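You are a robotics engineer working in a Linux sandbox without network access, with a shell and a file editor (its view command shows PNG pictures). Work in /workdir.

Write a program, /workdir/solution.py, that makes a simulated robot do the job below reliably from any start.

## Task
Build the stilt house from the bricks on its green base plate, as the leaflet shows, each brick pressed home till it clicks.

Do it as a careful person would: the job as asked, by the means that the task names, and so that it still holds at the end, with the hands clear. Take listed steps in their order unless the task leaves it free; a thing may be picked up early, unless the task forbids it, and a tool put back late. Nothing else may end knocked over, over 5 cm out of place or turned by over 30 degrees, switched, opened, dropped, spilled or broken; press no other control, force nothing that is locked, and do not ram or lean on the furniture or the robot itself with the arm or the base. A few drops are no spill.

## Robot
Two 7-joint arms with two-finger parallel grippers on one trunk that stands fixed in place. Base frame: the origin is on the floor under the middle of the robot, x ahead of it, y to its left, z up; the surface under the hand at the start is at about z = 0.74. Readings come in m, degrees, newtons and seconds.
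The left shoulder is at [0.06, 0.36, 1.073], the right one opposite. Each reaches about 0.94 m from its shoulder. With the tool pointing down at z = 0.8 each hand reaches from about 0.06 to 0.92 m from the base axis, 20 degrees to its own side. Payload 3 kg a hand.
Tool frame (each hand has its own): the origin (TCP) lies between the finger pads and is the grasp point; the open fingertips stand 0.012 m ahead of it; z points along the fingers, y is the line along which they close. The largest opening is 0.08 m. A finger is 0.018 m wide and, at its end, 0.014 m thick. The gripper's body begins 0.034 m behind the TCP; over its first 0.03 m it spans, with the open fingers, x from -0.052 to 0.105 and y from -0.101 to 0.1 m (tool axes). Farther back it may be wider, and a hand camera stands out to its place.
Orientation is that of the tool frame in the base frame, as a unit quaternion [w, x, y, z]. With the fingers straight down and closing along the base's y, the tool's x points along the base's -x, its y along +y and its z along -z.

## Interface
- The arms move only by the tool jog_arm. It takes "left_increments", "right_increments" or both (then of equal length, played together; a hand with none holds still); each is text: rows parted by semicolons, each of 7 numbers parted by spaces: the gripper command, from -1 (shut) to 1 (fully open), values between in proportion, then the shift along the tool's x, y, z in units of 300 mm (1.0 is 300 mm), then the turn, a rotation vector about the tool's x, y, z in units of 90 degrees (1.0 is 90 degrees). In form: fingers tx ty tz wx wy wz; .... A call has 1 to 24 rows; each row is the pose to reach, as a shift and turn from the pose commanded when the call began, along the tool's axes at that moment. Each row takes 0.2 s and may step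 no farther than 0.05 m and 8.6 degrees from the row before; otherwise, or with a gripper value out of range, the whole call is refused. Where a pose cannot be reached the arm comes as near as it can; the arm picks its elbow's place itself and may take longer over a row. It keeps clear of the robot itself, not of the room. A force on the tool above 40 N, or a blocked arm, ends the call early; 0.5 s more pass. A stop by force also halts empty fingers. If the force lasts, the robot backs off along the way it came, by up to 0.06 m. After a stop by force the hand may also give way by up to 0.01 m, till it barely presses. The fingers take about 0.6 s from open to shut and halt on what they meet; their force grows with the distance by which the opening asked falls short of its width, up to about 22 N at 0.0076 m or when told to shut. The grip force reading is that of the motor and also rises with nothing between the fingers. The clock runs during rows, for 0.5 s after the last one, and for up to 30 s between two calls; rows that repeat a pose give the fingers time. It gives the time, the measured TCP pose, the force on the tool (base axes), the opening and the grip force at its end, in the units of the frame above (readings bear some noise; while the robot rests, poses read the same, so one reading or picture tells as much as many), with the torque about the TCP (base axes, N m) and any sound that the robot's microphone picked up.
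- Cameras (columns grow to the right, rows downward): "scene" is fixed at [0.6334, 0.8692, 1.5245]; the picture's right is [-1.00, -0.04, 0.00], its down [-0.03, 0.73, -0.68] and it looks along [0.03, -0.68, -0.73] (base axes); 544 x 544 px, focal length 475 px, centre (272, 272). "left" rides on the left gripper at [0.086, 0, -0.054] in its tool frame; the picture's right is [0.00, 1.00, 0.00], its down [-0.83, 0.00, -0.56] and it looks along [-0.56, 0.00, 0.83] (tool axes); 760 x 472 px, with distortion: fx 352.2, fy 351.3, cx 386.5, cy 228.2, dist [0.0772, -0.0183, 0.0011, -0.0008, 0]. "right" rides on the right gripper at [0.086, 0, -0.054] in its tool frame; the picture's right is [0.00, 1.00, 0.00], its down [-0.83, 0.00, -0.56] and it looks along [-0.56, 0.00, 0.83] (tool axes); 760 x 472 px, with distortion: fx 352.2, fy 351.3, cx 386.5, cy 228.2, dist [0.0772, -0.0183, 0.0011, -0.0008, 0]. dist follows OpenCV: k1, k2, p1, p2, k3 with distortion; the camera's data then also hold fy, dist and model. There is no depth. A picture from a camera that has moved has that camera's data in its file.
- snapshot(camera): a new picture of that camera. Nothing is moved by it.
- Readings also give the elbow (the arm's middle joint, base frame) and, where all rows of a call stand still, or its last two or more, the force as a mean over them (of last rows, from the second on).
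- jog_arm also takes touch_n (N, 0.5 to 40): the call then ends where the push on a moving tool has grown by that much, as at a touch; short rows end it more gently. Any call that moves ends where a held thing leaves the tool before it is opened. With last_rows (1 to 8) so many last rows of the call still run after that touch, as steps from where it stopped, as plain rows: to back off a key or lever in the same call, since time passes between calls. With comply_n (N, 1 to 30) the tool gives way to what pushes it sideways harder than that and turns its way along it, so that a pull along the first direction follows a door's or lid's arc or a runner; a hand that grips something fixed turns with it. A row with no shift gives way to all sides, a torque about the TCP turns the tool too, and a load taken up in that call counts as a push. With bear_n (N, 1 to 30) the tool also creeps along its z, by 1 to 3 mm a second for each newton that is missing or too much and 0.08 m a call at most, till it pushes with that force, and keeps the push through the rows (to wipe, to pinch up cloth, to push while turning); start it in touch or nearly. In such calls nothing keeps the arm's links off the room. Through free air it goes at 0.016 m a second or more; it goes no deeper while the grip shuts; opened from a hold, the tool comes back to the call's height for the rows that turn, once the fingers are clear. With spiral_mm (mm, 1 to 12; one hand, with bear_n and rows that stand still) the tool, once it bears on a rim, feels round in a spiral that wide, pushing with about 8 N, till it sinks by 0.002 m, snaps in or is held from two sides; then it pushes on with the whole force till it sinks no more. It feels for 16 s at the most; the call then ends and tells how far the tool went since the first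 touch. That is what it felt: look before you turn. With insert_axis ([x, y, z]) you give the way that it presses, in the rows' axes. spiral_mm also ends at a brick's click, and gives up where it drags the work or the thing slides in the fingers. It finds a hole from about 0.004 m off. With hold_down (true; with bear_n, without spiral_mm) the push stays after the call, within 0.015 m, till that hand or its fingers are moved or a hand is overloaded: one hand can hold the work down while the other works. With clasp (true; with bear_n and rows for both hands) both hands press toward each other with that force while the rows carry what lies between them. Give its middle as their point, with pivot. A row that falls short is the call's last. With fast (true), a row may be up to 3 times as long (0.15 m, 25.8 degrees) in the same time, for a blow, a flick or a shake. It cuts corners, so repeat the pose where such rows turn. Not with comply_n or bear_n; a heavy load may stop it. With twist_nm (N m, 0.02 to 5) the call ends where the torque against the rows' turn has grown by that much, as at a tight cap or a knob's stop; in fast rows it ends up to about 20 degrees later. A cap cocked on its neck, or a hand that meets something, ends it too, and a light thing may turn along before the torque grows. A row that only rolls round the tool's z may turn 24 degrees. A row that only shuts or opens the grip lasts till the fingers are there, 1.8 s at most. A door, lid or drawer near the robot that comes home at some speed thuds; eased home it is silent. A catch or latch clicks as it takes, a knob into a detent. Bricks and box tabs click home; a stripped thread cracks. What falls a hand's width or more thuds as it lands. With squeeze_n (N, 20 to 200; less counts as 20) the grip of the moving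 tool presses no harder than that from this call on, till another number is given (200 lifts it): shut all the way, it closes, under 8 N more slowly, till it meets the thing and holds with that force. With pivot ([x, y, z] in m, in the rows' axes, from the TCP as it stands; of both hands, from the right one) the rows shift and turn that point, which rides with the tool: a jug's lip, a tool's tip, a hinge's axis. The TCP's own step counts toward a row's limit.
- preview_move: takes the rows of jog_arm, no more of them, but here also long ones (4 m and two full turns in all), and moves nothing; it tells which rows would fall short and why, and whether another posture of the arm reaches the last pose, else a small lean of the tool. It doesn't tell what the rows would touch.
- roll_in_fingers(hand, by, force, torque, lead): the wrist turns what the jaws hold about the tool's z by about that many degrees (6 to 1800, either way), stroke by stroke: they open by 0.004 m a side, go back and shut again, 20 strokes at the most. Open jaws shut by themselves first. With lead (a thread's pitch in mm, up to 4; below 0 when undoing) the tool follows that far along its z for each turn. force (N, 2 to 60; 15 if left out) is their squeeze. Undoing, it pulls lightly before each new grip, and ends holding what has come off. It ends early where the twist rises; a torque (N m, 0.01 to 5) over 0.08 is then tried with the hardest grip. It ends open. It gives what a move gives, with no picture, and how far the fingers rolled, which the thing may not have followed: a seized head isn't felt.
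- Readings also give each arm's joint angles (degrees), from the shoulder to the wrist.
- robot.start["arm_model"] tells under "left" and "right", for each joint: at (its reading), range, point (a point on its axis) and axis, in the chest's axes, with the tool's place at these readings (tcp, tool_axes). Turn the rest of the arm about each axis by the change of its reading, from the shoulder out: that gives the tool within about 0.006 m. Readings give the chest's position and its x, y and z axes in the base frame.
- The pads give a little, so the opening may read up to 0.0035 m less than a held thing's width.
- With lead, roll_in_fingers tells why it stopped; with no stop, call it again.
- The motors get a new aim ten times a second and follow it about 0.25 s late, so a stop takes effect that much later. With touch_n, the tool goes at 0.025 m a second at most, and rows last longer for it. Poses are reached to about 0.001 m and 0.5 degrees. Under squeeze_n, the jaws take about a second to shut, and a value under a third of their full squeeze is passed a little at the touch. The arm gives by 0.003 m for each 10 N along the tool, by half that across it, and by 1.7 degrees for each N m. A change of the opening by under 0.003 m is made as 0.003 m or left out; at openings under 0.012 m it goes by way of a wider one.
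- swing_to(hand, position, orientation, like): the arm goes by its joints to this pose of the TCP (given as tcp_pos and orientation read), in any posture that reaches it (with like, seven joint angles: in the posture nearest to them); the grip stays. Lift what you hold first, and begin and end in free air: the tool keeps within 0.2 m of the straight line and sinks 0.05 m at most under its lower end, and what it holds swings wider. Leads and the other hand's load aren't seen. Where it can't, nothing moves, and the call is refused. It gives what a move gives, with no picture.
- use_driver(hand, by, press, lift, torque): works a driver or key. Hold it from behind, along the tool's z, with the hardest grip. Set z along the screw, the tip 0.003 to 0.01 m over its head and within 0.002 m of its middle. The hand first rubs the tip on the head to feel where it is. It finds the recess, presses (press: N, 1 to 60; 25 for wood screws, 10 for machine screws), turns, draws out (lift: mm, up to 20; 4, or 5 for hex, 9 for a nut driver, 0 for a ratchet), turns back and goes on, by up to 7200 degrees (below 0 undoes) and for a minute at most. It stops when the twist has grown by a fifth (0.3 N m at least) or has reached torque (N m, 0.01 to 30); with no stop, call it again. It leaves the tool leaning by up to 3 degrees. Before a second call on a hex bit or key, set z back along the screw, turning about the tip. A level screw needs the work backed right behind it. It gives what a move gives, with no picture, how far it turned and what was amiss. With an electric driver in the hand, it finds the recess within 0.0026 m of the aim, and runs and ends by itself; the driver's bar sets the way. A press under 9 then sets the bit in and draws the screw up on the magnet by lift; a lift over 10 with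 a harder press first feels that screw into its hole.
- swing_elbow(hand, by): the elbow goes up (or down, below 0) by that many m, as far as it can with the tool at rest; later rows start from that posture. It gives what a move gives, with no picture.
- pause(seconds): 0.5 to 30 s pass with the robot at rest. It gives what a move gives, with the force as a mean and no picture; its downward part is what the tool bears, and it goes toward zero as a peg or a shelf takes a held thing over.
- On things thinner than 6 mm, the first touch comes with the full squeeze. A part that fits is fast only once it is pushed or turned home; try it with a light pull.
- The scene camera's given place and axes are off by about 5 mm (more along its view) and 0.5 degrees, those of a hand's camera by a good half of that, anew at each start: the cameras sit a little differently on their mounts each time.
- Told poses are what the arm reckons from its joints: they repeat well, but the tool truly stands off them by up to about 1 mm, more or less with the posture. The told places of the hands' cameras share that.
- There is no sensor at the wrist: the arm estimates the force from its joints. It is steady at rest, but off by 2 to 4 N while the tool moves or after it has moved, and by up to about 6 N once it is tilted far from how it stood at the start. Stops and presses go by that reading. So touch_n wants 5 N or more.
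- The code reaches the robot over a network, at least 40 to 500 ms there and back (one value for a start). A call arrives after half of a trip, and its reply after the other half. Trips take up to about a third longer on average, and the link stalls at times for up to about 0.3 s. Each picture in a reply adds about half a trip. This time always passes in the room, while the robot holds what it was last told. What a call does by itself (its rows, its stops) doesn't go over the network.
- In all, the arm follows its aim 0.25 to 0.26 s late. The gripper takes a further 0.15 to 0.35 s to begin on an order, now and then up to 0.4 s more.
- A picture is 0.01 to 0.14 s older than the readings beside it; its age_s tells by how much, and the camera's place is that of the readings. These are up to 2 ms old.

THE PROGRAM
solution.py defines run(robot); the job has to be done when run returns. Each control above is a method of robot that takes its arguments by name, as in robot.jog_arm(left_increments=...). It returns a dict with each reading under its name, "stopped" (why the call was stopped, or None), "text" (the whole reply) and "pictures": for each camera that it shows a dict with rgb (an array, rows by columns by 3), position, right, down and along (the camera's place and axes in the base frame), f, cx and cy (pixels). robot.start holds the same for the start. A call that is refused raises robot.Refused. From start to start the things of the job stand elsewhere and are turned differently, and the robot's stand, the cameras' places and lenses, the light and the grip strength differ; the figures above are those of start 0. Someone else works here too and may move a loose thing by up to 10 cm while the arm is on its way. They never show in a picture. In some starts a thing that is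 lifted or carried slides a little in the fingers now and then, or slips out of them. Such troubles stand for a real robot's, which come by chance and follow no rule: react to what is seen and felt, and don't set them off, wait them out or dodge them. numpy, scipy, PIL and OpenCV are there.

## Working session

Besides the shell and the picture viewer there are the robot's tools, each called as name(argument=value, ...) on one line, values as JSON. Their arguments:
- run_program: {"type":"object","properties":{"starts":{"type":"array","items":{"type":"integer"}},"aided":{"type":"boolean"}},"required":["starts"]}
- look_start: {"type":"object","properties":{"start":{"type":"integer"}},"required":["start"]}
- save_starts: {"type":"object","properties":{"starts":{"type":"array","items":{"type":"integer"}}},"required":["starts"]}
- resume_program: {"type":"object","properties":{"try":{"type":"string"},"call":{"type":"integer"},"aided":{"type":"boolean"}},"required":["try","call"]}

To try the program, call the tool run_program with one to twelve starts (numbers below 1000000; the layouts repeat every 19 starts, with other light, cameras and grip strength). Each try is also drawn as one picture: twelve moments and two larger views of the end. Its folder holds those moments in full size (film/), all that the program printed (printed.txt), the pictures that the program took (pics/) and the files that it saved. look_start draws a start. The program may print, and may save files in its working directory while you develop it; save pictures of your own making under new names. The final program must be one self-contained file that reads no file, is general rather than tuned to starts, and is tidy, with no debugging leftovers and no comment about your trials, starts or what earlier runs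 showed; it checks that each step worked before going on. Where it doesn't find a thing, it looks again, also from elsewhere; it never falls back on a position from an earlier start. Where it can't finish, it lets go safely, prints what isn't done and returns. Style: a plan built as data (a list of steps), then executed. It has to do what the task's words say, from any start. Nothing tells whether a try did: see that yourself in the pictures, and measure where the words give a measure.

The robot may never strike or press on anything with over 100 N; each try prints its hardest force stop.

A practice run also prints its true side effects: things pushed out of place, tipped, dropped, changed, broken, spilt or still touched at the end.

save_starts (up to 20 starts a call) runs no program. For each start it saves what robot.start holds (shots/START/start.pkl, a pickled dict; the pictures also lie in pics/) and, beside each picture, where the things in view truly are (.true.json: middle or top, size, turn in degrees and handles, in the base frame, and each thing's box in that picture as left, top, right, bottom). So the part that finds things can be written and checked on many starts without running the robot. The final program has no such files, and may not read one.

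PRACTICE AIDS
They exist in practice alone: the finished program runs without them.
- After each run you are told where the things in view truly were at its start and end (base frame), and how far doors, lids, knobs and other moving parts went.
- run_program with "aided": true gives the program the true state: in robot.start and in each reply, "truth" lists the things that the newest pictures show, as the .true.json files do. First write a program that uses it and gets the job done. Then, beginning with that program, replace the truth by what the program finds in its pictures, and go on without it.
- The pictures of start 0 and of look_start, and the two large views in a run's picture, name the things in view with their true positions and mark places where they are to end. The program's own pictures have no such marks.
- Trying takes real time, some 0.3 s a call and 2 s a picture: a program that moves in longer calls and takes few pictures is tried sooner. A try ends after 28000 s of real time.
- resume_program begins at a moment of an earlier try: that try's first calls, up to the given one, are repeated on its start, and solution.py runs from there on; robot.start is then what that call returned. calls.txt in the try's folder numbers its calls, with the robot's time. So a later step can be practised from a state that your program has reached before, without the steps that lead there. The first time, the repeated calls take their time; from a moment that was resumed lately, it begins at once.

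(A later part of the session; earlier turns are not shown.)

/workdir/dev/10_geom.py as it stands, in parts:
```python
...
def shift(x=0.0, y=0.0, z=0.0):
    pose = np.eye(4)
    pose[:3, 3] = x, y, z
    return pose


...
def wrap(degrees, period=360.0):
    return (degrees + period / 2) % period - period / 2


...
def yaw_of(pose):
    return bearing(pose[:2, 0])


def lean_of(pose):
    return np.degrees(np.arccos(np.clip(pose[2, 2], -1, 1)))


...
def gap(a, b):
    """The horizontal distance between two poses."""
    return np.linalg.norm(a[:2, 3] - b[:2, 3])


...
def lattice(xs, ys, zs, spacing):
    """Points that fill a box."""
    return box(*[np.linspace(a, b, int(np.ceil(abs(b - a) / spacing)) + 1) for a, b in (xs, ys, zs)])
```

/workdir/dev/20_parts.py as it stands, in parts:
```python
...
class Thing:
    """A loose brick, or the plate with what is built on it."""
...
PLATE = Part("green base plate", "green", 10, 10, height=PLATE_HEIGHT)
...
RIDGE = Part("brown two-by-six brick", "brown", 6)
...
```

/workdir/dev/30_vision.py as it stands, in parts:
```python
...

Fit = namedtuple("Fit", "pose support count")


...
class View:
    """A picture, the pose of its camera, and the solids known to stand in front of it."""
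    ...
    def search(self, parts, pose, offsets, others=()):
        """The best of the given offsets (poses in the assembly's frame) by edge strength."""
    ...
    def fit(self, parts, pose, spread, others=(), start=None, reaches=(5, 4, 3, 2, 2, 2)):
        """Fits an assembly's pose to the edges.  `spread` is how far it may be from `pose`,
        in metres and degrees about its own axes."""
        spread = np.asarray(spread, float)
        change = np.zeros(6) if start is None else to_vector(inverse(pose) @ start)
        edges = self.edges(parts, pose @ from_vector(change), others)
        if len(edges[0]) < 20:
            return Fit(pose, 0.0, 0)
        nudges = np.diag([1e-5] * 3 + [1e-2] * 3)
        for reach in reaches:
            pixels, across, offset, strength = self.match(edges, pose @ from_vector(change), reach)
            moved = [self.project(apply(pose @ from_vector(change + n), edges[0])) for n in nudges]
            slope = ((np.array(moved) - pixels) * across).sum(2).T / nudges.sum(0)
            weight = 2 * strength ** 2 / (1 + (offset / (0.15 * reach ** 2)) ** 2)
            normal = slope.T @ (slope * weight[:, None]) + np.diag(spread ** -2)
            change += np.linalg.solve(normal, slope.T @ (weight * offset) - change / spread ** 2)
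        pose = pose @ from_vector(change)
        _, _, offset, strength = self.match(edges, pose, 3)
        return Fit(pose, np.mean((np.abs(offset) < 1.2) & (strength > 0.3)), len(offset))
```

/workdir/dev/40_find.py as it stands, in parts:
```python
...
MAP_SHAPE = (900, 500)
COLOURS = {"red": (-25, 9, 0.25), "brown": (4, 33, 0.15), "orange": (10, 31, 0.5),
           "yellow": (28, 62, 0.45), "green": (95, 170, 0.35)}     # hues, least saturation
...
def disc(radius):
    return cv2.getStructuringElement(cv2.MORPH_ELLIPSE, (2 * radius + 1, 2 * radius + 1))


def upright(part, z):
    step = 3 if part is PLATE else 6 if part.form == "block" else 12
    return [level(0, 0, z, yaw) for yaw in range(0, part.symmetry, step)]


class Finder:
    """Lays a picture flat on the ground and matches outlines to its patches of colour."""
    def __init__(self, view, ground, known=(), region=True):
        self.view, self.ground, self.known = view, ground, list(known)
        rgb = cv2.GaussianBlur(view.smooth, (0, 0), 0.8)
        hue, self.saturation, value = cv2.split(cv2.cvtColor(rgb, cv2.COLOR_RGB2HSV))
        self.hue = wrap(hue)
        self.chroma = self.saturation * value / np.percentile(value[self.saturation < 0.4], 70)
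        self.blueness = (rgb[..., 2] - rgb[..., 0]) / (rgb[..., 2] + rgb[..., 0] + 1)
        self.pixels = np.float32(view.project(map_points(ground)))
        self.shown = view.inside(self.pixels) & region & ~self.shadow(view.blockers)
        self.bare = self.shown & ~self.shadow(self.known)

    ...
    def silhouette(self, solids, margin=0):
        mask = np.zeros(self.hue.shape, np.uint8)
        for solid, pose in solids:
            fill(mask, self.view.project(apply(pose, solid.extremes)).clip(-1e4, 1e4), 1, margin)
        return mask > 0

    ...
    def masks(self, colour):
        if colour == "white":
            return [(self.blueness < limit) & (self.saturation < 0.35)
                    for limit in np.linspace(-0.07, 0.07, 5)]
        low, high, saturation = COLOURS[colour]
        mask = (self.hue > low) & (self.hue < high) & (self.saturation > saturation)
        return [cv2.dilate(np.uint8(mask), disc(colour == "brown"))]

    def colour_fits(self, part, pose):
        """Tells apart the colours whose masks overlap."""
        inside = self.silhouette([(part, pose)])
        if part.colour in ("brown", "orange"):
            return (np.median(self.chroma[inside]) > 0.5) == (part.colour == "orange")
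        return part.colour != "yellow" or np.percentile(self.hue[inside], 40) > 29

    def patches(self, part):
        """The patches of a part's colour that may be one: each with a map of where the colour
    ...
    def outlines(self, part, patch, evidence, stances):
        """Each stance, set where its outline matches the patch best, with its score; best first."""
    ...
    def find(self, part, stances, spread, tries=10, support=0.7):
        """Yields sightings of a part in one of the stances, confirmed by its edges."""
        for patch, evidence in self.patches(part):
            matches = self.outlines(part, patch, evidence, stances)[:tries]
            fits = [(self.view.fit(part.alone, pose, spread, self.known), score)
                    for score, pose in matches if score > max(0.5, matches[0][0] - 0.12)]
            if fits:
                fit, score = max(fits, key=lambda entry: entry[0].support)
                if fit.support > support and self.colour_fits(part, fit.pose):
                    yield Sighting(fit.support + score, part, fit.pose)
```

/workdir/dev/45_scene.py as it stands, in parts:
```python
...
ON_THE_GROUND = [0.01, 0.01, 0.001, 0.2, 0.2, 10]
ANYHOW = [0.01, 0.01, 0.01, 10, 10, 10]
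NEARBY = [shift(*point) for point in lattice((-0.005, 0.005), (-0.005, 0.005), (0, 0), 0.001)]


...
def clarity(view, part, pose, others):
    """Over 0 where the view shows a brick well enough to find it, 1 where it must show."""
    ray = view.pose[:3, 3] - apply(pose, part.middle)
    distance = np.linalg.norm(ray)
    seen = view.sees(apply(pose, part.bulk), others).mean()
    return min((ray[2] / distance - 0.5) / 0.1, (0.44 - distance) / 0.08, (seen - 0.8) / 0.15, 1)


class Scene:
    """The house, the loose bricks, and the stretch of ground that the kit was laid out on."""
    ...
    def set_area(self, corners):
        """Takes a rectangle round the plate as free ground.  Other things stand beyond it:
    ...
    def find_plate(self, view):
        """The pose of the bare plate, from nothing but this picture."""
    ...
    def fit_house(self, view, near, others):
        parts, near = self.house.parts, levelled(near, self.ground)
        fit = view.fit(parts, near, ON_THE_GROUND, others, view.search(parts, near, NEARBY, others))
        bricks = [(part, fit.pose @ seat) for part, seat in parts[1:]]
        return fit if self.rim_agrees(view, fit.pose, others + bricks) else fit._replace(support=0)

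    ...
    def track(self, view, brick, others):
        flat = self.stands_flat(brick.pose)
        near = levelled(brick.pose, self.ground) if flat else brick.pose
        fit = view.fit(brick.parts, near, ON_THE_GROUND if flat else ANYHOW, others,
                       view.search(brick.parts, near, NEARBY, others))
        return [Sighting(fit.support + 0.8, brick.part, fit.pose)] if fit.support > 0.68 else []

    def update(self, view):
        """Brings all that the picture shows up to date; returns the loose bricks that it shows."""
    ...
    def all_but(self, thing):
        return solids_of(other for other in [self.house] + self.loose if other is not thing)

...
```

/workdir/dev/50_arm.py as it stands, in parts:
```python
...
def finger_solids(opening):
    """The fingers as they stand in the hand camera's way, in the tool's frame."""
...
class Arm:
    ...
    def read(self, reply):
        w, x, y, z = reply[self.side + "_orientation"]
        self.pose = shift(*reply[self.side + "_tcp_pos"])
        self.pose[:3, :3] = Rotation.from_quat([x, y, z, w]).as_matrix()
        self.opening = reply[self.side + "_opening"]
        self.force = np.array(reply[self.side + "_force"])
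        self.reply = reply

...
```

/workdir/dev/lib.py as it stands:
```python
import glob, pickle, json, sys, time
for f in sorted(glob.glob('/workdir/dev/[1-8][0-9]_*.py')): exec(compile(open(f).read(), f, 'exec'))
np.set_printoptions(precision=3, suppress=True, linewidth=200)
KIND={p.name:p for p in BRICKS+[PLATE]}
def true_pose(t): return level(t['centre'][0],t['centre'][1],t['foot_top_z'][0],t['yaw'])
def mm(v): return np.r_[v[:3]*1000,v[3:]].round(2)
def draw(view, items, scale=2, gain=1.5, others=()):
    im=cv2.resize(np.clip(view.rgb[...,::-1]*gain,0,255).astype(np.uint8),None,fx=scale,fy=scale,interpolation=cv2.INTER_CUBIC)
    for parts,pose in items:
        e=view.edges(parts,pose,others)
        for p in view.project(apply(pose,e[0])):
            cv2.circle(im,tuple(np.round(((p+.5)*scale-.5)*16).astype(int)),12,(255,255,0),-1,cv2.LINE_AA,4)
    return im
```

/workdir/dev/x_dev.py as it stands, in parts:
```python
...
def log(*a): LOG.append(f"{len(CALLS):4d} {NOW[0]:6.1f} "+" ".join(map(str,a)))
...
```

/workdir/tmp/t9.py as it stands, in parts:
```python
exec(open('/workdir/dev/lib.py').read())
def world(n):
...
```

```bash
cd /workdir && wc -l dev/[1-8]*.py | tail -9; cut -c1-230 runs/009_start0/log.txt | grep -v "^ *File\|^    \S\|heard: click" | head -42; echo; cut -c1-230 runs/009_start12/log.txt | grep -v "^ *File\|^    \S\|heard: click"| sed -n '1,200p' | grep -v "sight brr" | cut -c1-210 | head -60
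```

```text
   91 dev/10_geom.py
  169 dev/20_parts.py
  129 dev/30_vision.py
  127 dev/40_find.py
  177 dev/45_scene.py
  150 dev/50_arm.py
  168 dev/60_plan.py
  269 dev/70_build.py
 1280 total
  13   26.9 hand_eye err 0.3
  13   26.9 calibrated left [ 2.52 -0.28 -0.26 -0.47  0.06  0.27] (0.7470,0.1994,0.7512 y-81.9 l0.2)
  27   60.7 hand_eye err 0.48
  27   60.7 calibrated right [ 0.71 -1.    2.68 -0.03 -0.1   0.33] (0.7461,0.1995,0.7514 y-82.0 l0.2)
  30   66.3   update 2.5s seen 8 loose 8 missing ['brr4', 'orb12', 'yeb12', 'whb12', 'res3'] new ['orb12', 'yeb12', 'res3', 'res2', 'res2', 'brb12', 'brr4', 'brr4'] gone []
  34   78.8   update 2.2s seen 9 loose 17 missing [] new ['res3', 'res3', 'whb12', 'whb12', 'yeb12', 'orb12', 'brr4', 'res3', 'brr4'] gone []
  34   78.8 MOVE attach left brr4 (0.6478,0.5424,0.7511 y6.7 l0.1) -> (0.7752,0.2355,0.7575 y8.1 l0.2) tilt 0 wrist [34, 63] slack [184, 76]
  37   86.1   update 1.2s seen 3 loose 17 missing [] new [] gone []
  42   96.7   sight brr4 rel [ 1.24 -0.26 27.38  0.06 -0.05 -3.19] tool [-1.19 -0.18] aside 2.1 dH [-0.05  0.36 -0.15] dP [-0.51 -0.95  0.04 -0.02] [0.85, 0.82, 1.0]
  53  110.1   sight brr4 rel [ 0.75 -0.08  3.26  0.01 -0.49 -0.06] tool [-0.74 -0.12] aside 0.75 dH [-0.09 -0.18 -0.42] dP [ 0.31 -0.29  0.1   0.37] [0.89, 0.89, 1.0]
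  58  117.7   press True 9/-0.4 12/-1.5 13*/-3.4 22/-3.4 6/-3.5 drift [ 0.41 -0.02  3.5   0.13 -0.1   0.  ]
  60  119.0   sight brr4 rel [ 0.54 -0.11 -0.02 -0.12 -0.49 -0.26] tool [-0.53 -0.14] aside 0.6 dH [-0.17 -0.23  0.12] dP [-0.29  0.05  0.03  0.02] [0.83, 0.86, 1.0]
  62  122.7 MOVE attach left brr4 (0.7170,0.5567,0.7505 y5.0 l0.0) -> (0.7831,0.1727,0.7579 y8.5 l0.2) tilt 0 wrist [33, 68] slack [114, 55]
  65  127.7   update 1.2s seen 1 loose 16 missing [] new [] gone []
  70  138.6   sight brr4 rel [-1.14  0.39 28.03 -0.09  0.19 -0.23] tool [1.33 0.41] aside 1.26 dH [ 0.33  0.23 -0.2 ] dP [ 0.34 -0.32 -0.08 -0.01] [0.9, 0.9, 0.99]
  81  152.0   sight brr4 rel [ 0.42 -0.06  3.31  0.29 -0.51  0.24] tool [-0.42 -0.04] aside 0.47 dH [ 0.61 -0.14 -0.45] dP [-0.3  -1.24 -0.05  0.02] [0.93, 0.93, 0.96]
  86  159.5   press True 8/-0.2 9/-2.8 13*/-3.5 20/-3.6 5/-3.6 drift [-0.35  0.24  3.6   0.22  0.13  0.  ]
  88  160.8   sight brr4 rel [ 0.27 -0.03  0.11  0.08 -0.49  0.13] tool [-0.27 -0.03] aside 0.29 dH [ 0.04 -0.18 -0.04] dP [ 0.32  0.5  -0.13  0.09] [0.91, 0.91, 0.95]
  90  163.9 MOVE relay right brr4 (0.7284,-0.1492,0.7512 y94.9 l0.0) -> (0.6610,0.0811,0.7514 y98.2 l0.0) tilt 0 wrist [32, 17] slack [99, 55]
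  94  179.9   update 1.0s seen 1 loose 15 missing [] new [] gone []
 100  193.2 MOVE attach left brr4 (0.6610,0.0811,0.7514 y98.2 l0.0) -> (0.7093,0.2260,0.7573 y98.6 l0.2) tilt 0 wrist [-102, -115] slack [137, 138]
 105  208.0   update 2.1s seen 2 loose 15 missing [] new [] gone []
 111  219.2   sight brr4 rel [-0.28  1.64 29.12  0.34  0.01 -0.04] tool [-1.66  0.22] aside 1.66 dH [-0.79 -0.26 -0.3 ] dP [-0.09  0.55  0.21  0.06] [0.92, 0.93, 0.98]
 122  232.8   sight brr4 rel [-0.04  0.42  3.13  0.25 -0.41  0.15] tool [-0.41  0.  ] aside 0.45 dH [ 0.39 -0.29 -0.06] dP [ 0.16  0.85  0.08 -0.1 ] [0.9, 0.89, 0.95]
 126  238.8   press True 9/-0.2 10*/-3.1 15/-3.1 5/-3.2 drift [ 0.17  0.15  3.2  -0.36  0.2  -0.  ]
 128  240.1   sight brr4 rel [-0.02  0.28 -0.06 -0.02 -0.15  0.07] tool [-0.28  0.02] aside 0.3 dH [0.09 0.12 0.06] dP [ 0.4   0.24 -0.14  0.03] [0.86, 0.85, 0.94]
 130  243.4 MOVE relay right brr4 (0.7843,-0.0950,0.7512 y98.3 l0.0) -> (0.6610,0.0811,0.7514 y98.2 l0.0) tilt 0 wrist [123, 107] slack [29, 55]
 135  260.7   update 1.4s seen 2 loose 14 missing [] new [] gone []
 142  275.1 MOVE attach left brr4 (0.6610,0.0811,0.7514 y98.2 l0.0) -> (0.7206,0.1625,0.7577 y98.6 l0.2) tilt 0 wrist [-102, -110] slack [137, 112]
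 147  289.2   update 2.1s seen 1 loose 13 missing ['brr4'] new [] gone ['brr4']
 150  298.7   update 2.1s seen 7 loose 14 missing [] new ['brr4(0.6097,0.1305,0.7510 y6.9 l0.1)'] gone []
 150  298.7 SETBACK in make the brown round brick is not where it was
 150  298.7 Traceback (most recent call last):
           ~^^^^^^^^
<run_path>.Setback: the brown round brick is not where it was

During handling of the above exception, another exception occurred:

Traceback (most recent call last):

  13   26.3 hand_eye err 0.18
  13   26.3 calibrated left [ 0.73  1.56  3.75  0.04  0.19 -0.2 ] (0.7697,-0.0146,0.7614 y-98.3 l0.1)
  26   57.8 hand_eye err 0.36
  26   57.8 calibrated right [ 2.42  3.51  1.39  0.12  0.38 -0.31] (0.7699,-0.0142,0.7606 y-98.2 l0.2)
  29   63.3   update 2.2s seen 8 loose 8 missing ['brr4', 'orb12', 'yeb12', 'whb12', 'brb12', 'res3'] new ['orb12', 'res2', 'yeb12', 'res3', 'res2', 'brr4', 'brr4', 'brr4'] gone []
  33   75.5   update 1.8s seen 9 loose 17 missing ['brb12'] new ['res3', 'res3', 'orb12', 'whb12', 'whb12', 'yeb12', 'brr4', 'res3', 'brr4'] gone []
  37   88.3   update 2.7s seen 6 loose 17 missing ['brb12'] new [] gone []
  41  102.4   update 1.2s seen 6 loose 17 missing ['brb12'] new [] gone []
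  44  107.7   update 2.1s seen 9 loose 17 missing ['brb12'] new [] gone []
  48  118.5   update 2.1s seen 8 loose 17 missing [] new ['brb12(0.6124,-0.1707,0.7595 y79.9 l0.1)'] gone ['brr4']
  48  118.5 MOVE drag right grb100 (0.7703,-0.0138,0.7608 y-98.2 l0.2) -> (0.7092,-0.0360,0.7608 y-98.2 l0.2) tilt 15 wrist [-79, -80] slack [81, 145]
  53  133.0    ! jog_arm stopped in row 8 (right hand): the force on the tool changed by as much as was asked; the commanded pose now lies on the row's line, as far along as the tool got [] [0.7671, -0.0779, 0.
  59  142.0   update 3.7s seen 6 loose 17 missing [] new [] gone []
  59  142.0 MOVE attach right brr4 (0.7242,-0.3075,0.7598 y-7.6 l0.0) -> (0.7531,-0.0122,0.7670 y-13.0 l0.3) tilt 0 wrist [33, 5] slack [135, 27]
  62  151.2   update 0.8s seen 3 loose 17 missing [] new [] gone []
  85  183.6   press True 10/-0.3 14/-0.7 15*/-3.4 20/-3.5 5/-3.5 drift [ 0.4   1.35  3.5   0.16 -0.01  0.  ]
  89  188.5 MOVE attach right brr4 (0.6537,-0.3439,0.7605 y78.6 l0.0) -> (0.7375,-0.0754,0.7670 y76.8 l0.2) tilt 0 wrist [32, 9] slack [206, 68]
  92  193.5   update 0.9s seen 1 loose 16 missing [] new [] gone []
 113  224.1   press True 10/-0.3 14/-0.8 15*/-3.2 23/-3.3 6/-3.3 drift [-0.07  0.51  3.3   0.25  0.05 -0.16]
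 117  228.8 MOVE drag right grb100 (0.7134,-0.0375,0.7610 y-103.1 l0.2) -> (0.7073,-0.0030,0.7610 y-103.1 l0.2) tilt 15 wrist [-93, -95] slack [61, 48]
 122  239.7    ! jog_arm stopped in row 7 (right hand): the force on the tool changed by as much as was asked; the commanded pose now lies on the row's line, as far along as the tool got [] [0.7343, 0.0235, 0.7
 128  247.4   update 3.1s seen 5 loose 15 missing [] new [] gone []
 128  247.4 MOVE attach left brr4 (0.7723,0.3426,0.7610 y80.1 l0.1) -> (0.6849,0.0351,0.7670 y77.4 l0.3) tilt 0 wrist [126, 150] slack [89, 99]
 132  262.5   update 1.9s seen 3 loose 14 missing ['res3'] new [] gone ['res3']
 133  267.1    ! jog_arm stopped in row 2 (left hand): the force on the tool changed by as much as was asked; the commanded pose now lies on the row's line, as far along as the tool got [] [0.7725, 0.3436, 0.78
 133  267.1 SETBACK in make the left arm was stopped: stopped in row 2 (left hand): the force on the tool changed by as much as was asked; the commanded pose now lies on the row's line, as far along as the tool
 138  275.1   update 2.1s seen 9 loose 15 missing [] new ['res3(0.7201,0.3678,0.7608 y-96.7 l0.1)'] gone []
 138  275.1 MOVE attach left brr4 (0.7722,0.3423,0.7605 y80.2 l0.0) -> (0.6849,0.0351,0.7670 y77.4 l0.3) tilt 0 wrist [-143, -120] slack [89, 99]
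 142  286.3   update 1.2s seen 3 loose 15 missing [] new [] gone []
 164  318.2   press True 7/-0.4 8/-2.4 13*/-3.2 19/-3.3 1/-3.3 drift [ 0.08  0.36  3.3   0.22 -0.14 -0.  ]
 168  322.9 MOVE attach left brr4 (0.8403,0.3369,0.7615 y-11.5 l0.1) -> (0.6713,-0.0279,0.7681 y-12.5 l0.1) tilt 0 wrist [35, 65] slack [22, 79]
 172  330.8   update 1.0s seen 1 loose 14 missing [] new [] gone []
 193  362.3   press True 9/-0.5 11/-3.4 16*/-3.7 21/-3.8 5/-3.8 drift [-0.14 -0.15  3.8  -0.13 -0.1   0.34]
 197  366.7 MOVE attach right orb12 (0.6718,-0.2445,0.7601 y79.5 l0.1) -> (0.7400,-0.0107,0.7873 y77.5 l0.0) tilt 0 wrist [24, 5] slack [178, 40]
 201  378.2   update 1.0s seen 2 loose 13 missing [] new [] gone []
 208  390.0   sight orb12 rel [-2.24  0.45 29.36 -0.71  0.1   0.  ] tool [2.35 0.17] aside 2.29 dH [ 0.36 -0.14 -0.12] dP [-1.46  0.48 -0.85 -0.16] [1.0, 1.0, 0.95]
 219  403.1   sight orb12 rel [-0.13 -0.06  3.66 -0.29 -0.1  -0.07] tool [ 0.13 -0.06] aside 0.18 dH [-0.1   0.03 -0.03] dP [-0.48  0.06  0.07 -0.25] [0.98, 0.98, 0.97]
 225  412.0   press True 10/-0.2 14/-0.4 18/-0.6 21*/-3.3 24/-3.3 5/-3.3 drift [-0.35 -0.22  3.3   0.07 -0.09  0.  ]
 227  413.3   sight orb12 rel [-0.16 -0.04  0.26 -0.4   0.03 -0.08] tool [ 0.16 -0.04] aside 0.19 dH [0.21 0.21 0.38] dP [-0.01 -0.15 -0.21 -0.01] [0.96, 0.96, 0.97]
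 229  416.6 MOVE relay left whb12 (0.8184,0.2362,0.7614 y82.3 l0.1) -> (0.8232,0.2795,0.7606 y81.4 l0.0) tilt 0 wrist [137, 132] slack [34, 34]
 233  429.0   update 0.9s seen 2 loose 12 missing [] new [] gone []
 243  444.6 MOVE drag left orb12 (0.8767,0.1650,0.7606 y82.3 l0.1) -> (0.8117,0.1650,0.7606 y82.3 l0.1) tilt 25 wrist [-128, -126] slack [32, 94]
 246  450.1   update 2.3s seen 5 loose 12 missing [] new [] gone []
 249  464.1    ! jog_arm stopped in row 8 (left hand): the force on the tool changed by as much as was asked; the commanded pose now lies on the row's line, as far along as the tool got [] [0.879, 0.1655, 0.797
 251  467.4    ! jog_arm stopped in row 7 (left hand): the force on the tool passed its limit at 40 N (the readings are from after the stop); the commanded pose is now the measured one [] [0.8367, 0.1651, 0.797
 256  479.0   update 1.5s seen 5 loose 12 missing [] new ['orb12(0.8352,0.1640,0.7609 y83.0 l0.1)'] gone ['orb12']
 256  479.0 MOVE drag left orb12 (0.8352,0.1640,0.7609 y83.0 l0.1) -> (0.8118,0.1726,0.7609 y83.0 l0.1) tilt 15 wrist [-127, -127] slack [45, 70]
 259  484.2   update 2.4s seen 5 loose 12 missing [] new [] gone []
 262  498.3    ! jog_arm stopped in row 9 (left hand): the force on the tool changed by as much as was asked; the commanded pose now lies on the row's line, as far along as the tool got [] [0.8413, 0.1631, 0.79
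 269  511.6   update 1.3s seen 5 loose 12 missing [] new [] gone []
 269  511.6 MOVE attach left orb12 (0.8143,0.1714,0.7613 y82.9 l0.0) -> (0.6783,0.0052,0.7863 y77.1 l0.2) tilt 0 wrist [142, 152] slack [25, 92]
 272  518.7   update 0.8s seen 2 loose 12 missing ['orb12'] new ['brb12(0.8145,0.1712,0.7615 y83.0 l0.1)'] gone ['orb12']
 275  525.4   update 1.3s seen 5 loose 12 missing [] new ['orb12(0.8144,0.1712,0.7614 y83.0 l0.1)'] gone ['brb12']
 275  525.4 SETBACK in make the orange two-by-six brick is not where it was
 275  525.4 Traceback (most recent call last):
           ~^^^^^^^^
<run_path>.Setback: the orange two-by-six brick is not where it was

During handling of the above exception, another exception occurred:
```

```bash
cd /workdir && cat >> dev/lib.py <<'EOF'
from PIL import Image
import os
class Run:
    def __init__(s,name):
        s.dir=glob.glob(f'/workdir/runs/{name}*')[0] if not os.path.isdir(f'/workdir/runs/{name}') else f'/workdir/runs/{name}'
        s.start,s.calls,s.states=pickle.load(open(s.dir+'/log.pkl','rb'))
    def state(s,call): return [x for x in s.states if x['call']<=call][-1]
    def view(s,call):
        st=s.state(call); p=dict(s.calls[st['call']-1][2]['pictures'][st['side']])
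        f=sorted(glob.glob(s.dir+'/pics/*.png'),key=lambda f:int(os.path.basename(f).split('_')[0]))[3:][[x['call'] for x in s.states].index(st['call'])]
        p['rgb']=np.array(Image.open(f).convert('RGB'))
        return View(p,st['correction'],[(x,st['pose']) for x in finger_solids(st['opening'])])
    def scene(s,call):
        st=s.state(call); S=Scene()
        def un(t):
            T=Thing(KIND[t[0]],t[1]); T.parts=[(KIND[n],x) for n,x in t[2]]; return T
        S.house=un(st['house']); S.loose=[un(t) for t in st['loose']]; S.ground=st['ground']; S.frame=st['frame']; S.set_area(st['corners']); return S
    def truth(s,call): return s.calls[s.state(call)['call']-1][2].get('truth')
def montage(ims,path='/workdir/tmp/m.png',cols=2):
    ims=list(ims)
    while len(ims)%cols: ims.append(ims[0]*0)
    cv2.imwrite(path,np.vstack([np.hstack(ims[i:i+cols]) for i in range(0,len(ims),cols)]))
def where(pose): return f"({pose[0,3]:.4f},{pose[1,3]:.4f},{pose[2,3]:.4f} y{yaw_of(pose):.1f} l{lean_of(pose):.1f})"
EOF
cat > dev/show.py <<'EOF'
exec(open('/workdir/dev/lib.py').read())
ims=[]
for a in sys.argv[1:]:
    if '_' in a: R=Run(a); name=a; continue
    im=R.view(int(a)).rgb[...,::-1].copy(); cv2.putText(im,f'{name} {a}',(5,20),0,.6,(0,255,255),2); ims.append(im)
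montage(ims)
EOF
cat > dev/calls.py <<'EOF'
exec(open('/workdir/dev/lib.py').read())
R=Run(sys.argv[1])
for i in range(int(sys.argv[2]),int(sys.argv[3])+1):
    n,kw,r=R.calls[i-1]
    if n!='jog_arm': print(i,n); continue
    s='left' if 'left_increments' in kw else 'right'
    print(i,r['time_s'],s[0],kw[s+'_increments'].count(';')+1,{k:v for k,v in kw.items() if 'incr' not in k},r[s+'_tcp_pos'],'F',r[s+'_force'],'op',r[s+'_opening'],np.round(r[s+'_joint angles']).astype(int),(r['stopped'] or '')[:70])
EOF
python3 dev/show.py 009_start12 29 132 256 272; python3 dev/calls.py 009_start12 248 252;  python3 dev/calls.py 009_start12 53 56; python3 dev/calls.py 009_start12 262 265; python3 dev/calls.py 009_start12 133 133; python3 dev/calls.py 009_start12 209 217
```

```text
248 461.8 l 16 {} [0.878, 0.1649, 0.8065] F [-0.7, -1.6, 2.3] op 0.0 [   8   66    9   62  -19   28 -163] 
249 464.1 l 8 {'touch_n': 6} [0.879, 0.1655, 0.7974] F [-3.6, -0.8, 4.3] op 0.0 [   8   67    9   61  -19   28 -163] stopped in row 8 (left hand): the force on the tool changed by as much
250 465.2 l 1 {} [0.8794, 0.1654, 0.7974] F [-4.4, -0.5, 8.6] op 0.0 [   8   67    9   61  -19   28 -163] 
251 467.4 l 8 {} [0.8367, 0.1651, 0.797] F [-2.1, -1.2, 3.7] op 0.01 [   8   58    7   79  -22   19 -158] stopped in row 7 (left hand): the force on the tool passed its limit a
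252 468.5 l 1 {} [0.8367, 0.1664, 0.8267] F [-1.6, -3.1, 2.0] op 0.0 [   7   54    8   81  -22   21 -158] 
53 133.0 r 9 {'touch_n': 6} [0.7671, -0.0779, 0.7855] F [1.1, 2.6, 2.7] op 0.0 [ 15  55   9  81 -26  34  48] stopped in row 8 (right hand): the force on the tool changed by as muc
54 134.0 r 1 {} [0.7676, -0.0779, 0.7854] F [-0.3, 2.0, 6.9] op 0.0 [ 15  55   9  81 -26  33  48] 
55 136.5 r 9 {} [0.7072, -0.0992, 0.7852] F [3.6, 1.2, 3.9] op 0.0 [ 16  45   6 100 -29  24  53] 
56 137.6 r 1 {} [0.706, -0.1, 0.8122] F [1.0, 2.2, 1.2] op 0.0 [ 15  42   7 101 -28  26  52] 
262 498.3 l 9 {'touch_n': 6} [0.8413, 0.1631, 0.7977] F [-0.6, -1.9, 3.0] op 0.0 [   8   62    9   67  -16   37 -164] stopped in row 9 (left hand): the force on the tool changed by as much
263 499.2 l 1 {} [0.8417, 0.163, 0.7977] F [0.8, -2.3, 6.6] op 0.0 [   8   62    9   68  -16   36 -164] 
264 500.8 l 4 {} [0.818, 0.1714, 0.7968] F [0.6, -3.4, 4.2] op 0.0 [   7   57    9   78  -17   32 -163] 
265 501.8 l 1 {} [0.8169, 0.1722, 0.8243] F [0.1, -2.1, -1.2] op 0.0 [   6   53   10   79  -17   34 -163] 
133 267.1 l 2 {'touch_n': 9} [0.7725, 0.3436, 0.7865] F [1.4, -0.9, 2.6] op 0.046 [ 21  54 -25  84  27  48  67] stopped in row 2 (left hand): the force on the tool changed by as much
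209 391.5 r 1 {} [0.741, -0.0092, 0.834] F [0.3, -1.5, 1.3] op 0.0309 [ 20  58  12  65 -12  58 -45] 
210 393.2 r 1 {'touch_n': 9} [0.7409, -0.0091, 0.812] F [2.3, 1.6, 3.2] op 0.0309 [ 20  60  12  64 -12  57 -45] 
211 394.3 r 2 {} [0.7408, -0.0092, 0.8115] F [1.6, 1.8, 3.5] op 0.0309 [ 20  60  12  64 -12  57 -45] 
212 395.6 r 2 {} [0.7409, -0.0092, 0.8102] F [2.3, 2.6, 2.4] op 0.0309 [ 20  60  12  64 -12  57 -45] 
213 396.8 r 2 {} [0.7409, -0.0093, 0.8113] F [1.8, 1.2, 1.2] op 0.0309 [ 20  60  12  65 -12  56 -45] 
214 397.9 r 2 {} [0.7416, -0.0099, 0.8113] F [1.9, 1.5, 0.8] op 0.0309 [ 20  60  12  64 -12  57 -45] 
215 399.2 r 2 {} [0.7408, -0.0091, 0.8113] F [1.8, 0.2, 0.7] op 0.0309 [ 20  60  12  65 -12  57 -45] 
216 400.4 r 2 {} [0.7413, -0.0093, 0.8109] F [0.9, 0.2, 0.4] op 0.0309 [ 20  60  12  65 -12  57 -45] 
217 401.8 r 3 {'touch_n': 9} [0.741, -0.0092, 0.8091] F [1.6, -1.4, 4.4] op 0.0309 [ 20  60  12  65 -12  56 -45] 
```

View /workdir/tmp/m.png

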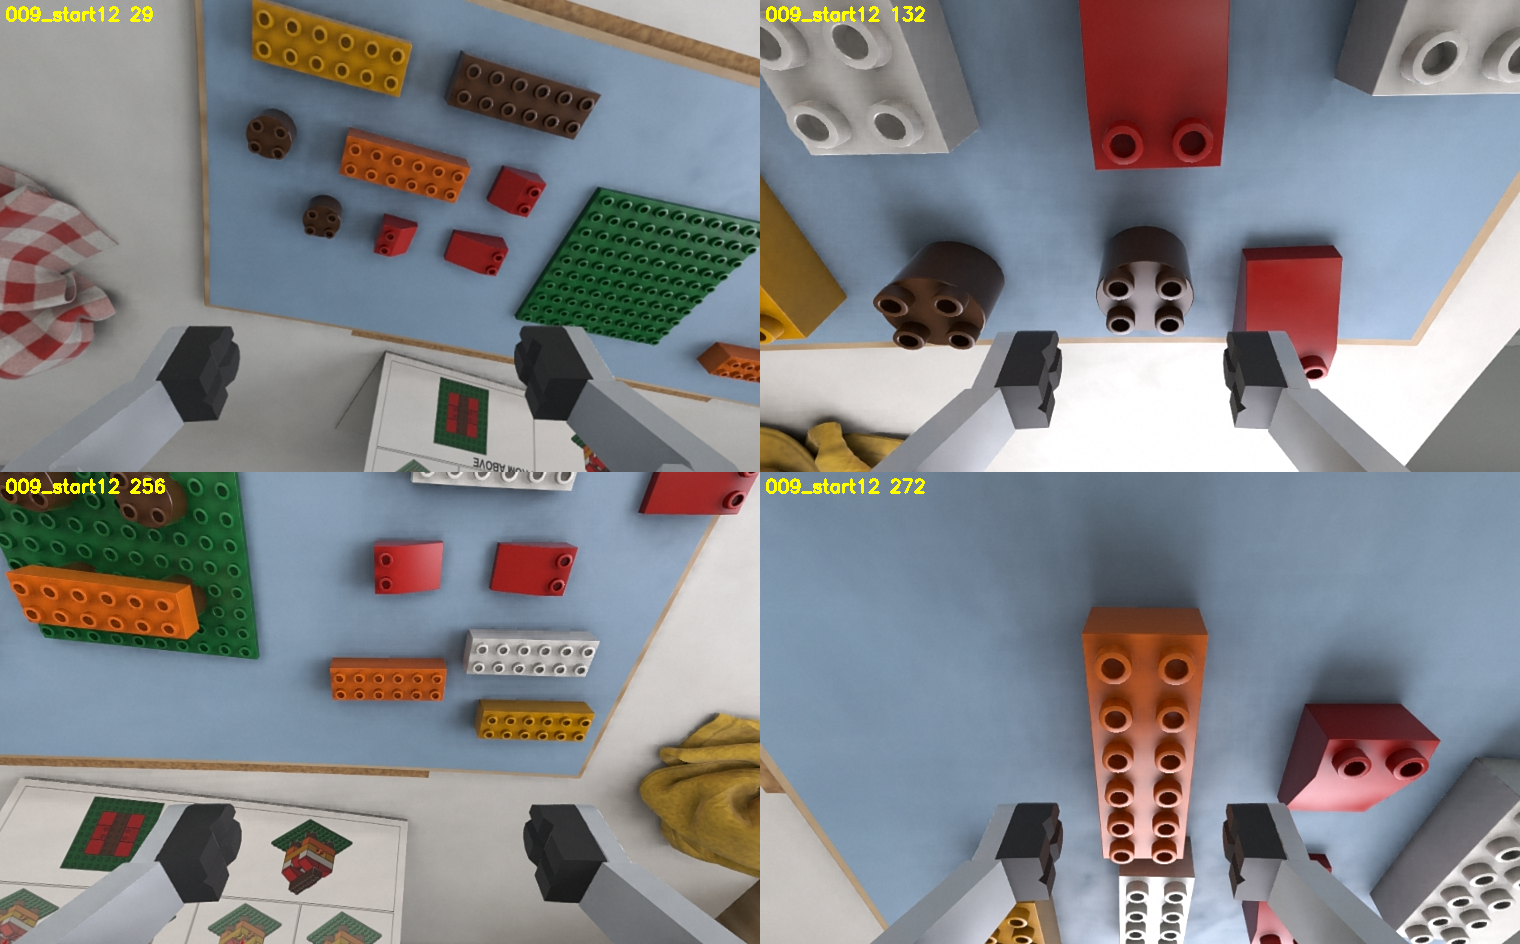

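```bash
cd /workdir && cat > tmp/t10.py <<'EOF'
exec(open('/workdir/dev/lib.py').read())
R=Run('009_start12'); v=R.view(29); S=R.scene(29); F=Finder(v,S.ground,S.house.solids,S.region)
for patch,ev in F.patches(RIDGE):
    m=F.outlines(RIDGE,patch,ev,upright(RIDGE,S.ground))
    f=v.fit(RIDGE.alone,m[0][1],ON_THE_GROUND)
    print(len(patch),round(m[0][0],2),where(m[0][1]),round(f.support,2),where(f.pose),F.colour_fits(RIDGE,f.pose),clarity(v,RIDGE,f.pose,[]))
cv2.imwrite('tmp/m.png',np.hstack([F.masks('brown')[0]*255,cv2.resize(ev[200:436,100:400]*255,None,fx=2,fy=2)]))
out={'brown':[],'orange':[]}
for name in ('009_start0','009_start12'):
    R=Run(name)
    for st in R.states:
        if not st['loose']: continue
        v=R.view(st['call']); S=R.scene(st['call']); bs=[b for b in S.loose if b.part.colour in out and clarity(v,b.part,b.pose,S.all_but(b))>0]
        if not bs: continue
        F=Finder(v,S.ground)
        for b in bs:
            m=F.silhouette(b.solids); out[b.part.colour].append([np.percentile(F.chroma[m],q) for q in (50,80,90)]+[np.percentile(F.saturation[m],80)])
for k in out: print(k,len(out[k]),np.percentile(out[k],[0,50,100],axis=0).T)
EOF
python3 tmp/t10.py
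```

```text
285 0.48 (0.8544,-0.5674,0.7606 y144.0 l0.0) 0.29 (0.8532,-0.5658,0.7610 y144.9 l0.1) True -0.6489366611290459
315 0.51 (0.8435,-0.5630,0.7606 y150.0 l0.0) 0.31 (0.8398,-0.5601,0.7615 y150.7 l0.1) True -0.5029853176298775
243 0.51 (0.6922,-0.2910,0.7606 y156.0 l0.0) 0.3 (0.6917,-0.2915,0.7616 y155.0 l0.1) True 1
261 0.6 (0.6672,-0.2680,0.7606 y78.0 l0.0) 0.54 (0.6663,-0.2681,0.7607 y79.6 l0.1) False 1
1110 0.94 (0.6705,-0.2454,0.7606 y78.0 l0.0) 1.0 (0.6707,-0.2445,0.7606 y79.5 l0.2) False 1
734 0.32 (0.8663,-0.0856,0.7606 y12.0 l0.0) 0.49 (0.8670,-0.0789,0.7605 y15.0 l0.1) True -4.615384615384616
870 0.86 (0.6715,-0.2447,0.7606 y78.0 l0.0) 1.0 (0.6707,-0.2445,0.7606 y79.5 l0.2) False 1
533 0.84 (0.6133,-0.1761,0.7606 y78.0 l0.0) 0.54 (0.6120,-0.1752,0.7594 y79.1 l0.4) True 1
879 0.63 (0.8751,0.1646,0.7606 y78.0 l0.0) 0.97 (0.8748,0.1683,0.7597 y82.9 l0.1) False -1.9808540659520708
190 0.41 (0.8827,0.1651,0.7606 y90.0 l0.0) 0.32 (0.8864,0.1652,0.7608 y86.5 l0.0) True -2.0247957973378714
brown 27 [[0.054 0.121 0.763]
 [0.085 0.163 0.855]
 [0.109 0.179 0.887]
 [0.207 0.55  0.887]]
orange 13 [[0.212 0.684 0.779]
 [0.649 0.798 0.873]
 [0.706 0.833 0.897]
 [0.771 0.881 0.92 ]][ WARN:0@0.615] global loadsave.cpp:1063 imwrite_ Unsupported depth image for selected encoder is fallbacked to CV_8U.
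```

```bash
cd /workdir && python3 - <<'EOF'
def sub(f,*pairs):
    s=open(f).read()
    for a,b in pairs:
        assert s.count(a)==1,(f,a,s.count(a)); s=s.replace(a,b)
    open(f,'w').write(s)
open('dev/sub.py','w').write('''def sub(f,*pairs):
    s=open(f).read()
    for a,b in pairs:
        assert s.count(a)==1,(f,a,s.count(a)); s=s.replace(a,b)
    open(f,'w').write(s)
def between(f,a,b,new):
    s=open(f).read(); assert s.count(a)==1,(a,s.count(a)); i=s.index(a); j=s.index(b,i+1) if b else len(s)
    open(f,'w').write(s[:i]+new+s[j:])
''')
sub('dev/40_find.py',
('"brown": (4, 33, 0.15)','"brown": (-30, 36, 0.1)'),
("""        return [cv2.dilate(np.uint8(mask), disc(colour == "brown"))]
""","""        if colour == "brown":
            mask = cv2.dilate(np.uint8(mask & (self.value < 0.65) & (self.chroma < 0.4)), disc(1))
        return [mask]
"""),
("""        self.chroma = self.saturation * value / np.percentile(value[self.saturation < 0.4], 70)
""","""        self.value = value / np.percentile(value[self.saturation < 0.4], 70)
        self.chroma = self.saturation * self.value
"""),
("(np.median(self.chroma[inside]) > 0.5)","(np.percentile(self.chroma[inside], 85) > 0.43)"),
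("""            fits = [(self.view.fit(part.alone, pose, spread, self.known), score)
                    for score, pose in matches if score > max(0.5, matches[0][0] - 0.12)]
""","""            fits = [(self.view.fit_near(part.alone, pose, spread, self.known), score)
                    for score, pose in matches if score > max(0.5, matches[0][0] - 0.1)]
"""))
sub('dev/45_scene.py',
("""NEARBY = [shift(*point) for point in lattice((-0.005, 0.005), (-0.005, 0.005), (0, 0), 0.001)]
""",""),
("view.fit(parts, near, ON_THE_GROUND, others, view.search(parts, near, NEARBY, others))","view.fit_near(parts, near, ON_THE_GROUND, others)"),
("""view.fit(brick.parts, near, ON_THE_GROUND if flat else ANYHOW, others,
                       view.search(brick.parts, near, NEARBY, others))""","view.fit_near(brick.parts, near, ON_THE_GROUND if flat else ANYHOW, others)"))
sub('dev/30_vision.py',
('''Fit = namedtuple("Fit", "pose support count")
''','''Fit = namedtuple("Fit", "pose support")
NEARBY = [shift(*point) for point in lattice((-0.005, 0.005), (-0.005, 0.005), (0, 0), 0.001)]
'''),
("Fit(pose, 0.0, 0)","Fit(pose, 0.0)"),
(""" & (strength > 0.3)), len(offset))
""",""" & (strength > 0.3)))

    def fit_near(self, parts, pose, spread, others=()):
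        return self.fit(parts, pose, spread, others, self.search(parts, pose, NEARBY, others))
"""))
EOF
cat > tmp/t11.py <<'EOF'
# full Scene.update on the start pictures
exec(open('/workdir/tmp/t9.py').read().split("if __name__")[0])
cv2.setNumThreads(1); tot=0; T0=time.time(); ch={'brown':[],'orange':[]}
for n in range(int(sys.argv[1]),int(sys.argv[2])):
    W,arms=world(n); s=pickle.load(open(f'shots/{n}/start.pkl','rb')); got=0
    for A in arms:
        v=A.view(s['pictures'][A.side]); S=Scene(); P=S.find_plate(v); got+=P is not None
        if P is not None and gap(P,W.house.pose)>.009: print(n,A.side,'plate off',where(P),where(W.house.pose))
        S.house=Thing(PLATE,W.house.pose); S.ground=W.ground if P is None else P[2,3]; S.frame=W.frame; S.set_area(W.corners)
        seen=S.update(v); out=[]; F=Finder(v,S.ground)
        def same(a,b): return a.part is b.part and gap(a.pose,b.pose)<.014 and (abs(wrap(yaw_of(a.pose)-yaw_of(b.pose),min(a.part.symmetry,180 if b in W.loose[-2:] else 360)))<9)
        for b in seen:
            if not any(same(b,w) for w in W.loose): out.append(('FALSE',b.part.name,where(b.pose)))
            elif b.part.colour in ch: ch[b.part.colour].append(np.percentile(F.chroma[F.silhouette(b.solids)],85))
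        for w in W.loose:
            c=clarity(v,w.part,w.pose,[])
            if c>.5 and not any(same(b,w) for b in seen): out.append(('MISS',w.part.name,round(float(c),1)))
        tot+=len(seen)
        if out: print(n,A.side,out)
    if not got: print(n,'no plate')
print(tot,round(time.time()-T0),{k:np.percentile(x,[0,100]) for k,x in ch.items()})
EOF
export OMP_NUM_THREADS=1 OPENBLAS_NUM_THREADS=1; (python3 tmp/t11.py 0 20 > tmp/a.txt 2>&1 & python3 tmp/t11.py 20 40 > tmp/b.txt 2>&1; wait); cat tmp/a.txt tmp/b.txt | cut -c1-250; python3 tmp/t10.py 2>&1 | grep " 0\.[89]. (" | head
```

```text
8 left [('FALSE', 'red two-by-two sloped brick', '(0.7106,0.3137,0.7505 y93.7 l0.1)')]
9 no plate
18 left plate off (0.8082,0.1471,0.7234 y-80.3 l2.7) (0.7630,0.1890,0.7520 y-82.0 l0.0)
139 143 {'brown': array([0.147, 0.294]), 'orange': array([0.747, 1.074])}
23 no plate
25 left [('FALSE', 'brown round brick', '(0.5910,-0.1636,0.7521 y75.0 l0.0)')]
33 left plate off (0.7584,0.1508,0.7280 y-82.3 l2.8) (0.7320,0.1800,0.7440 y-85.0 l0.0)
35 right [('FALSE', 'red two-by-three sloped brick', '(0.6476,-0.1848,0.7460 y-106.0 l0.1)')]
37 left plate off (0.7774,0.1712,0.7471 y-83.0 l1.9) (0.7630,0.1890,0.7610 y-82.0 l0.0)
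38 left [('FALSE', 'red two-by-two sloped brick', '(0.6665,0.3833,0.7540 y100.0 l0.0)')]
39 left [('FALSE', 'brown round brick', '(0.5952,-0.1870,0.7601 y75.7 l0.0)')]
119 131 {'brown': array([0.163, 0.243]), 'orange': array([0.75 , 0.898])}
886 0.87 (0.6137,-0.1695,0.7606 y78.0 l0.0) 0.85 (0.6120,-0.1715,0.7603 y79.8 l0.1) True 1
```

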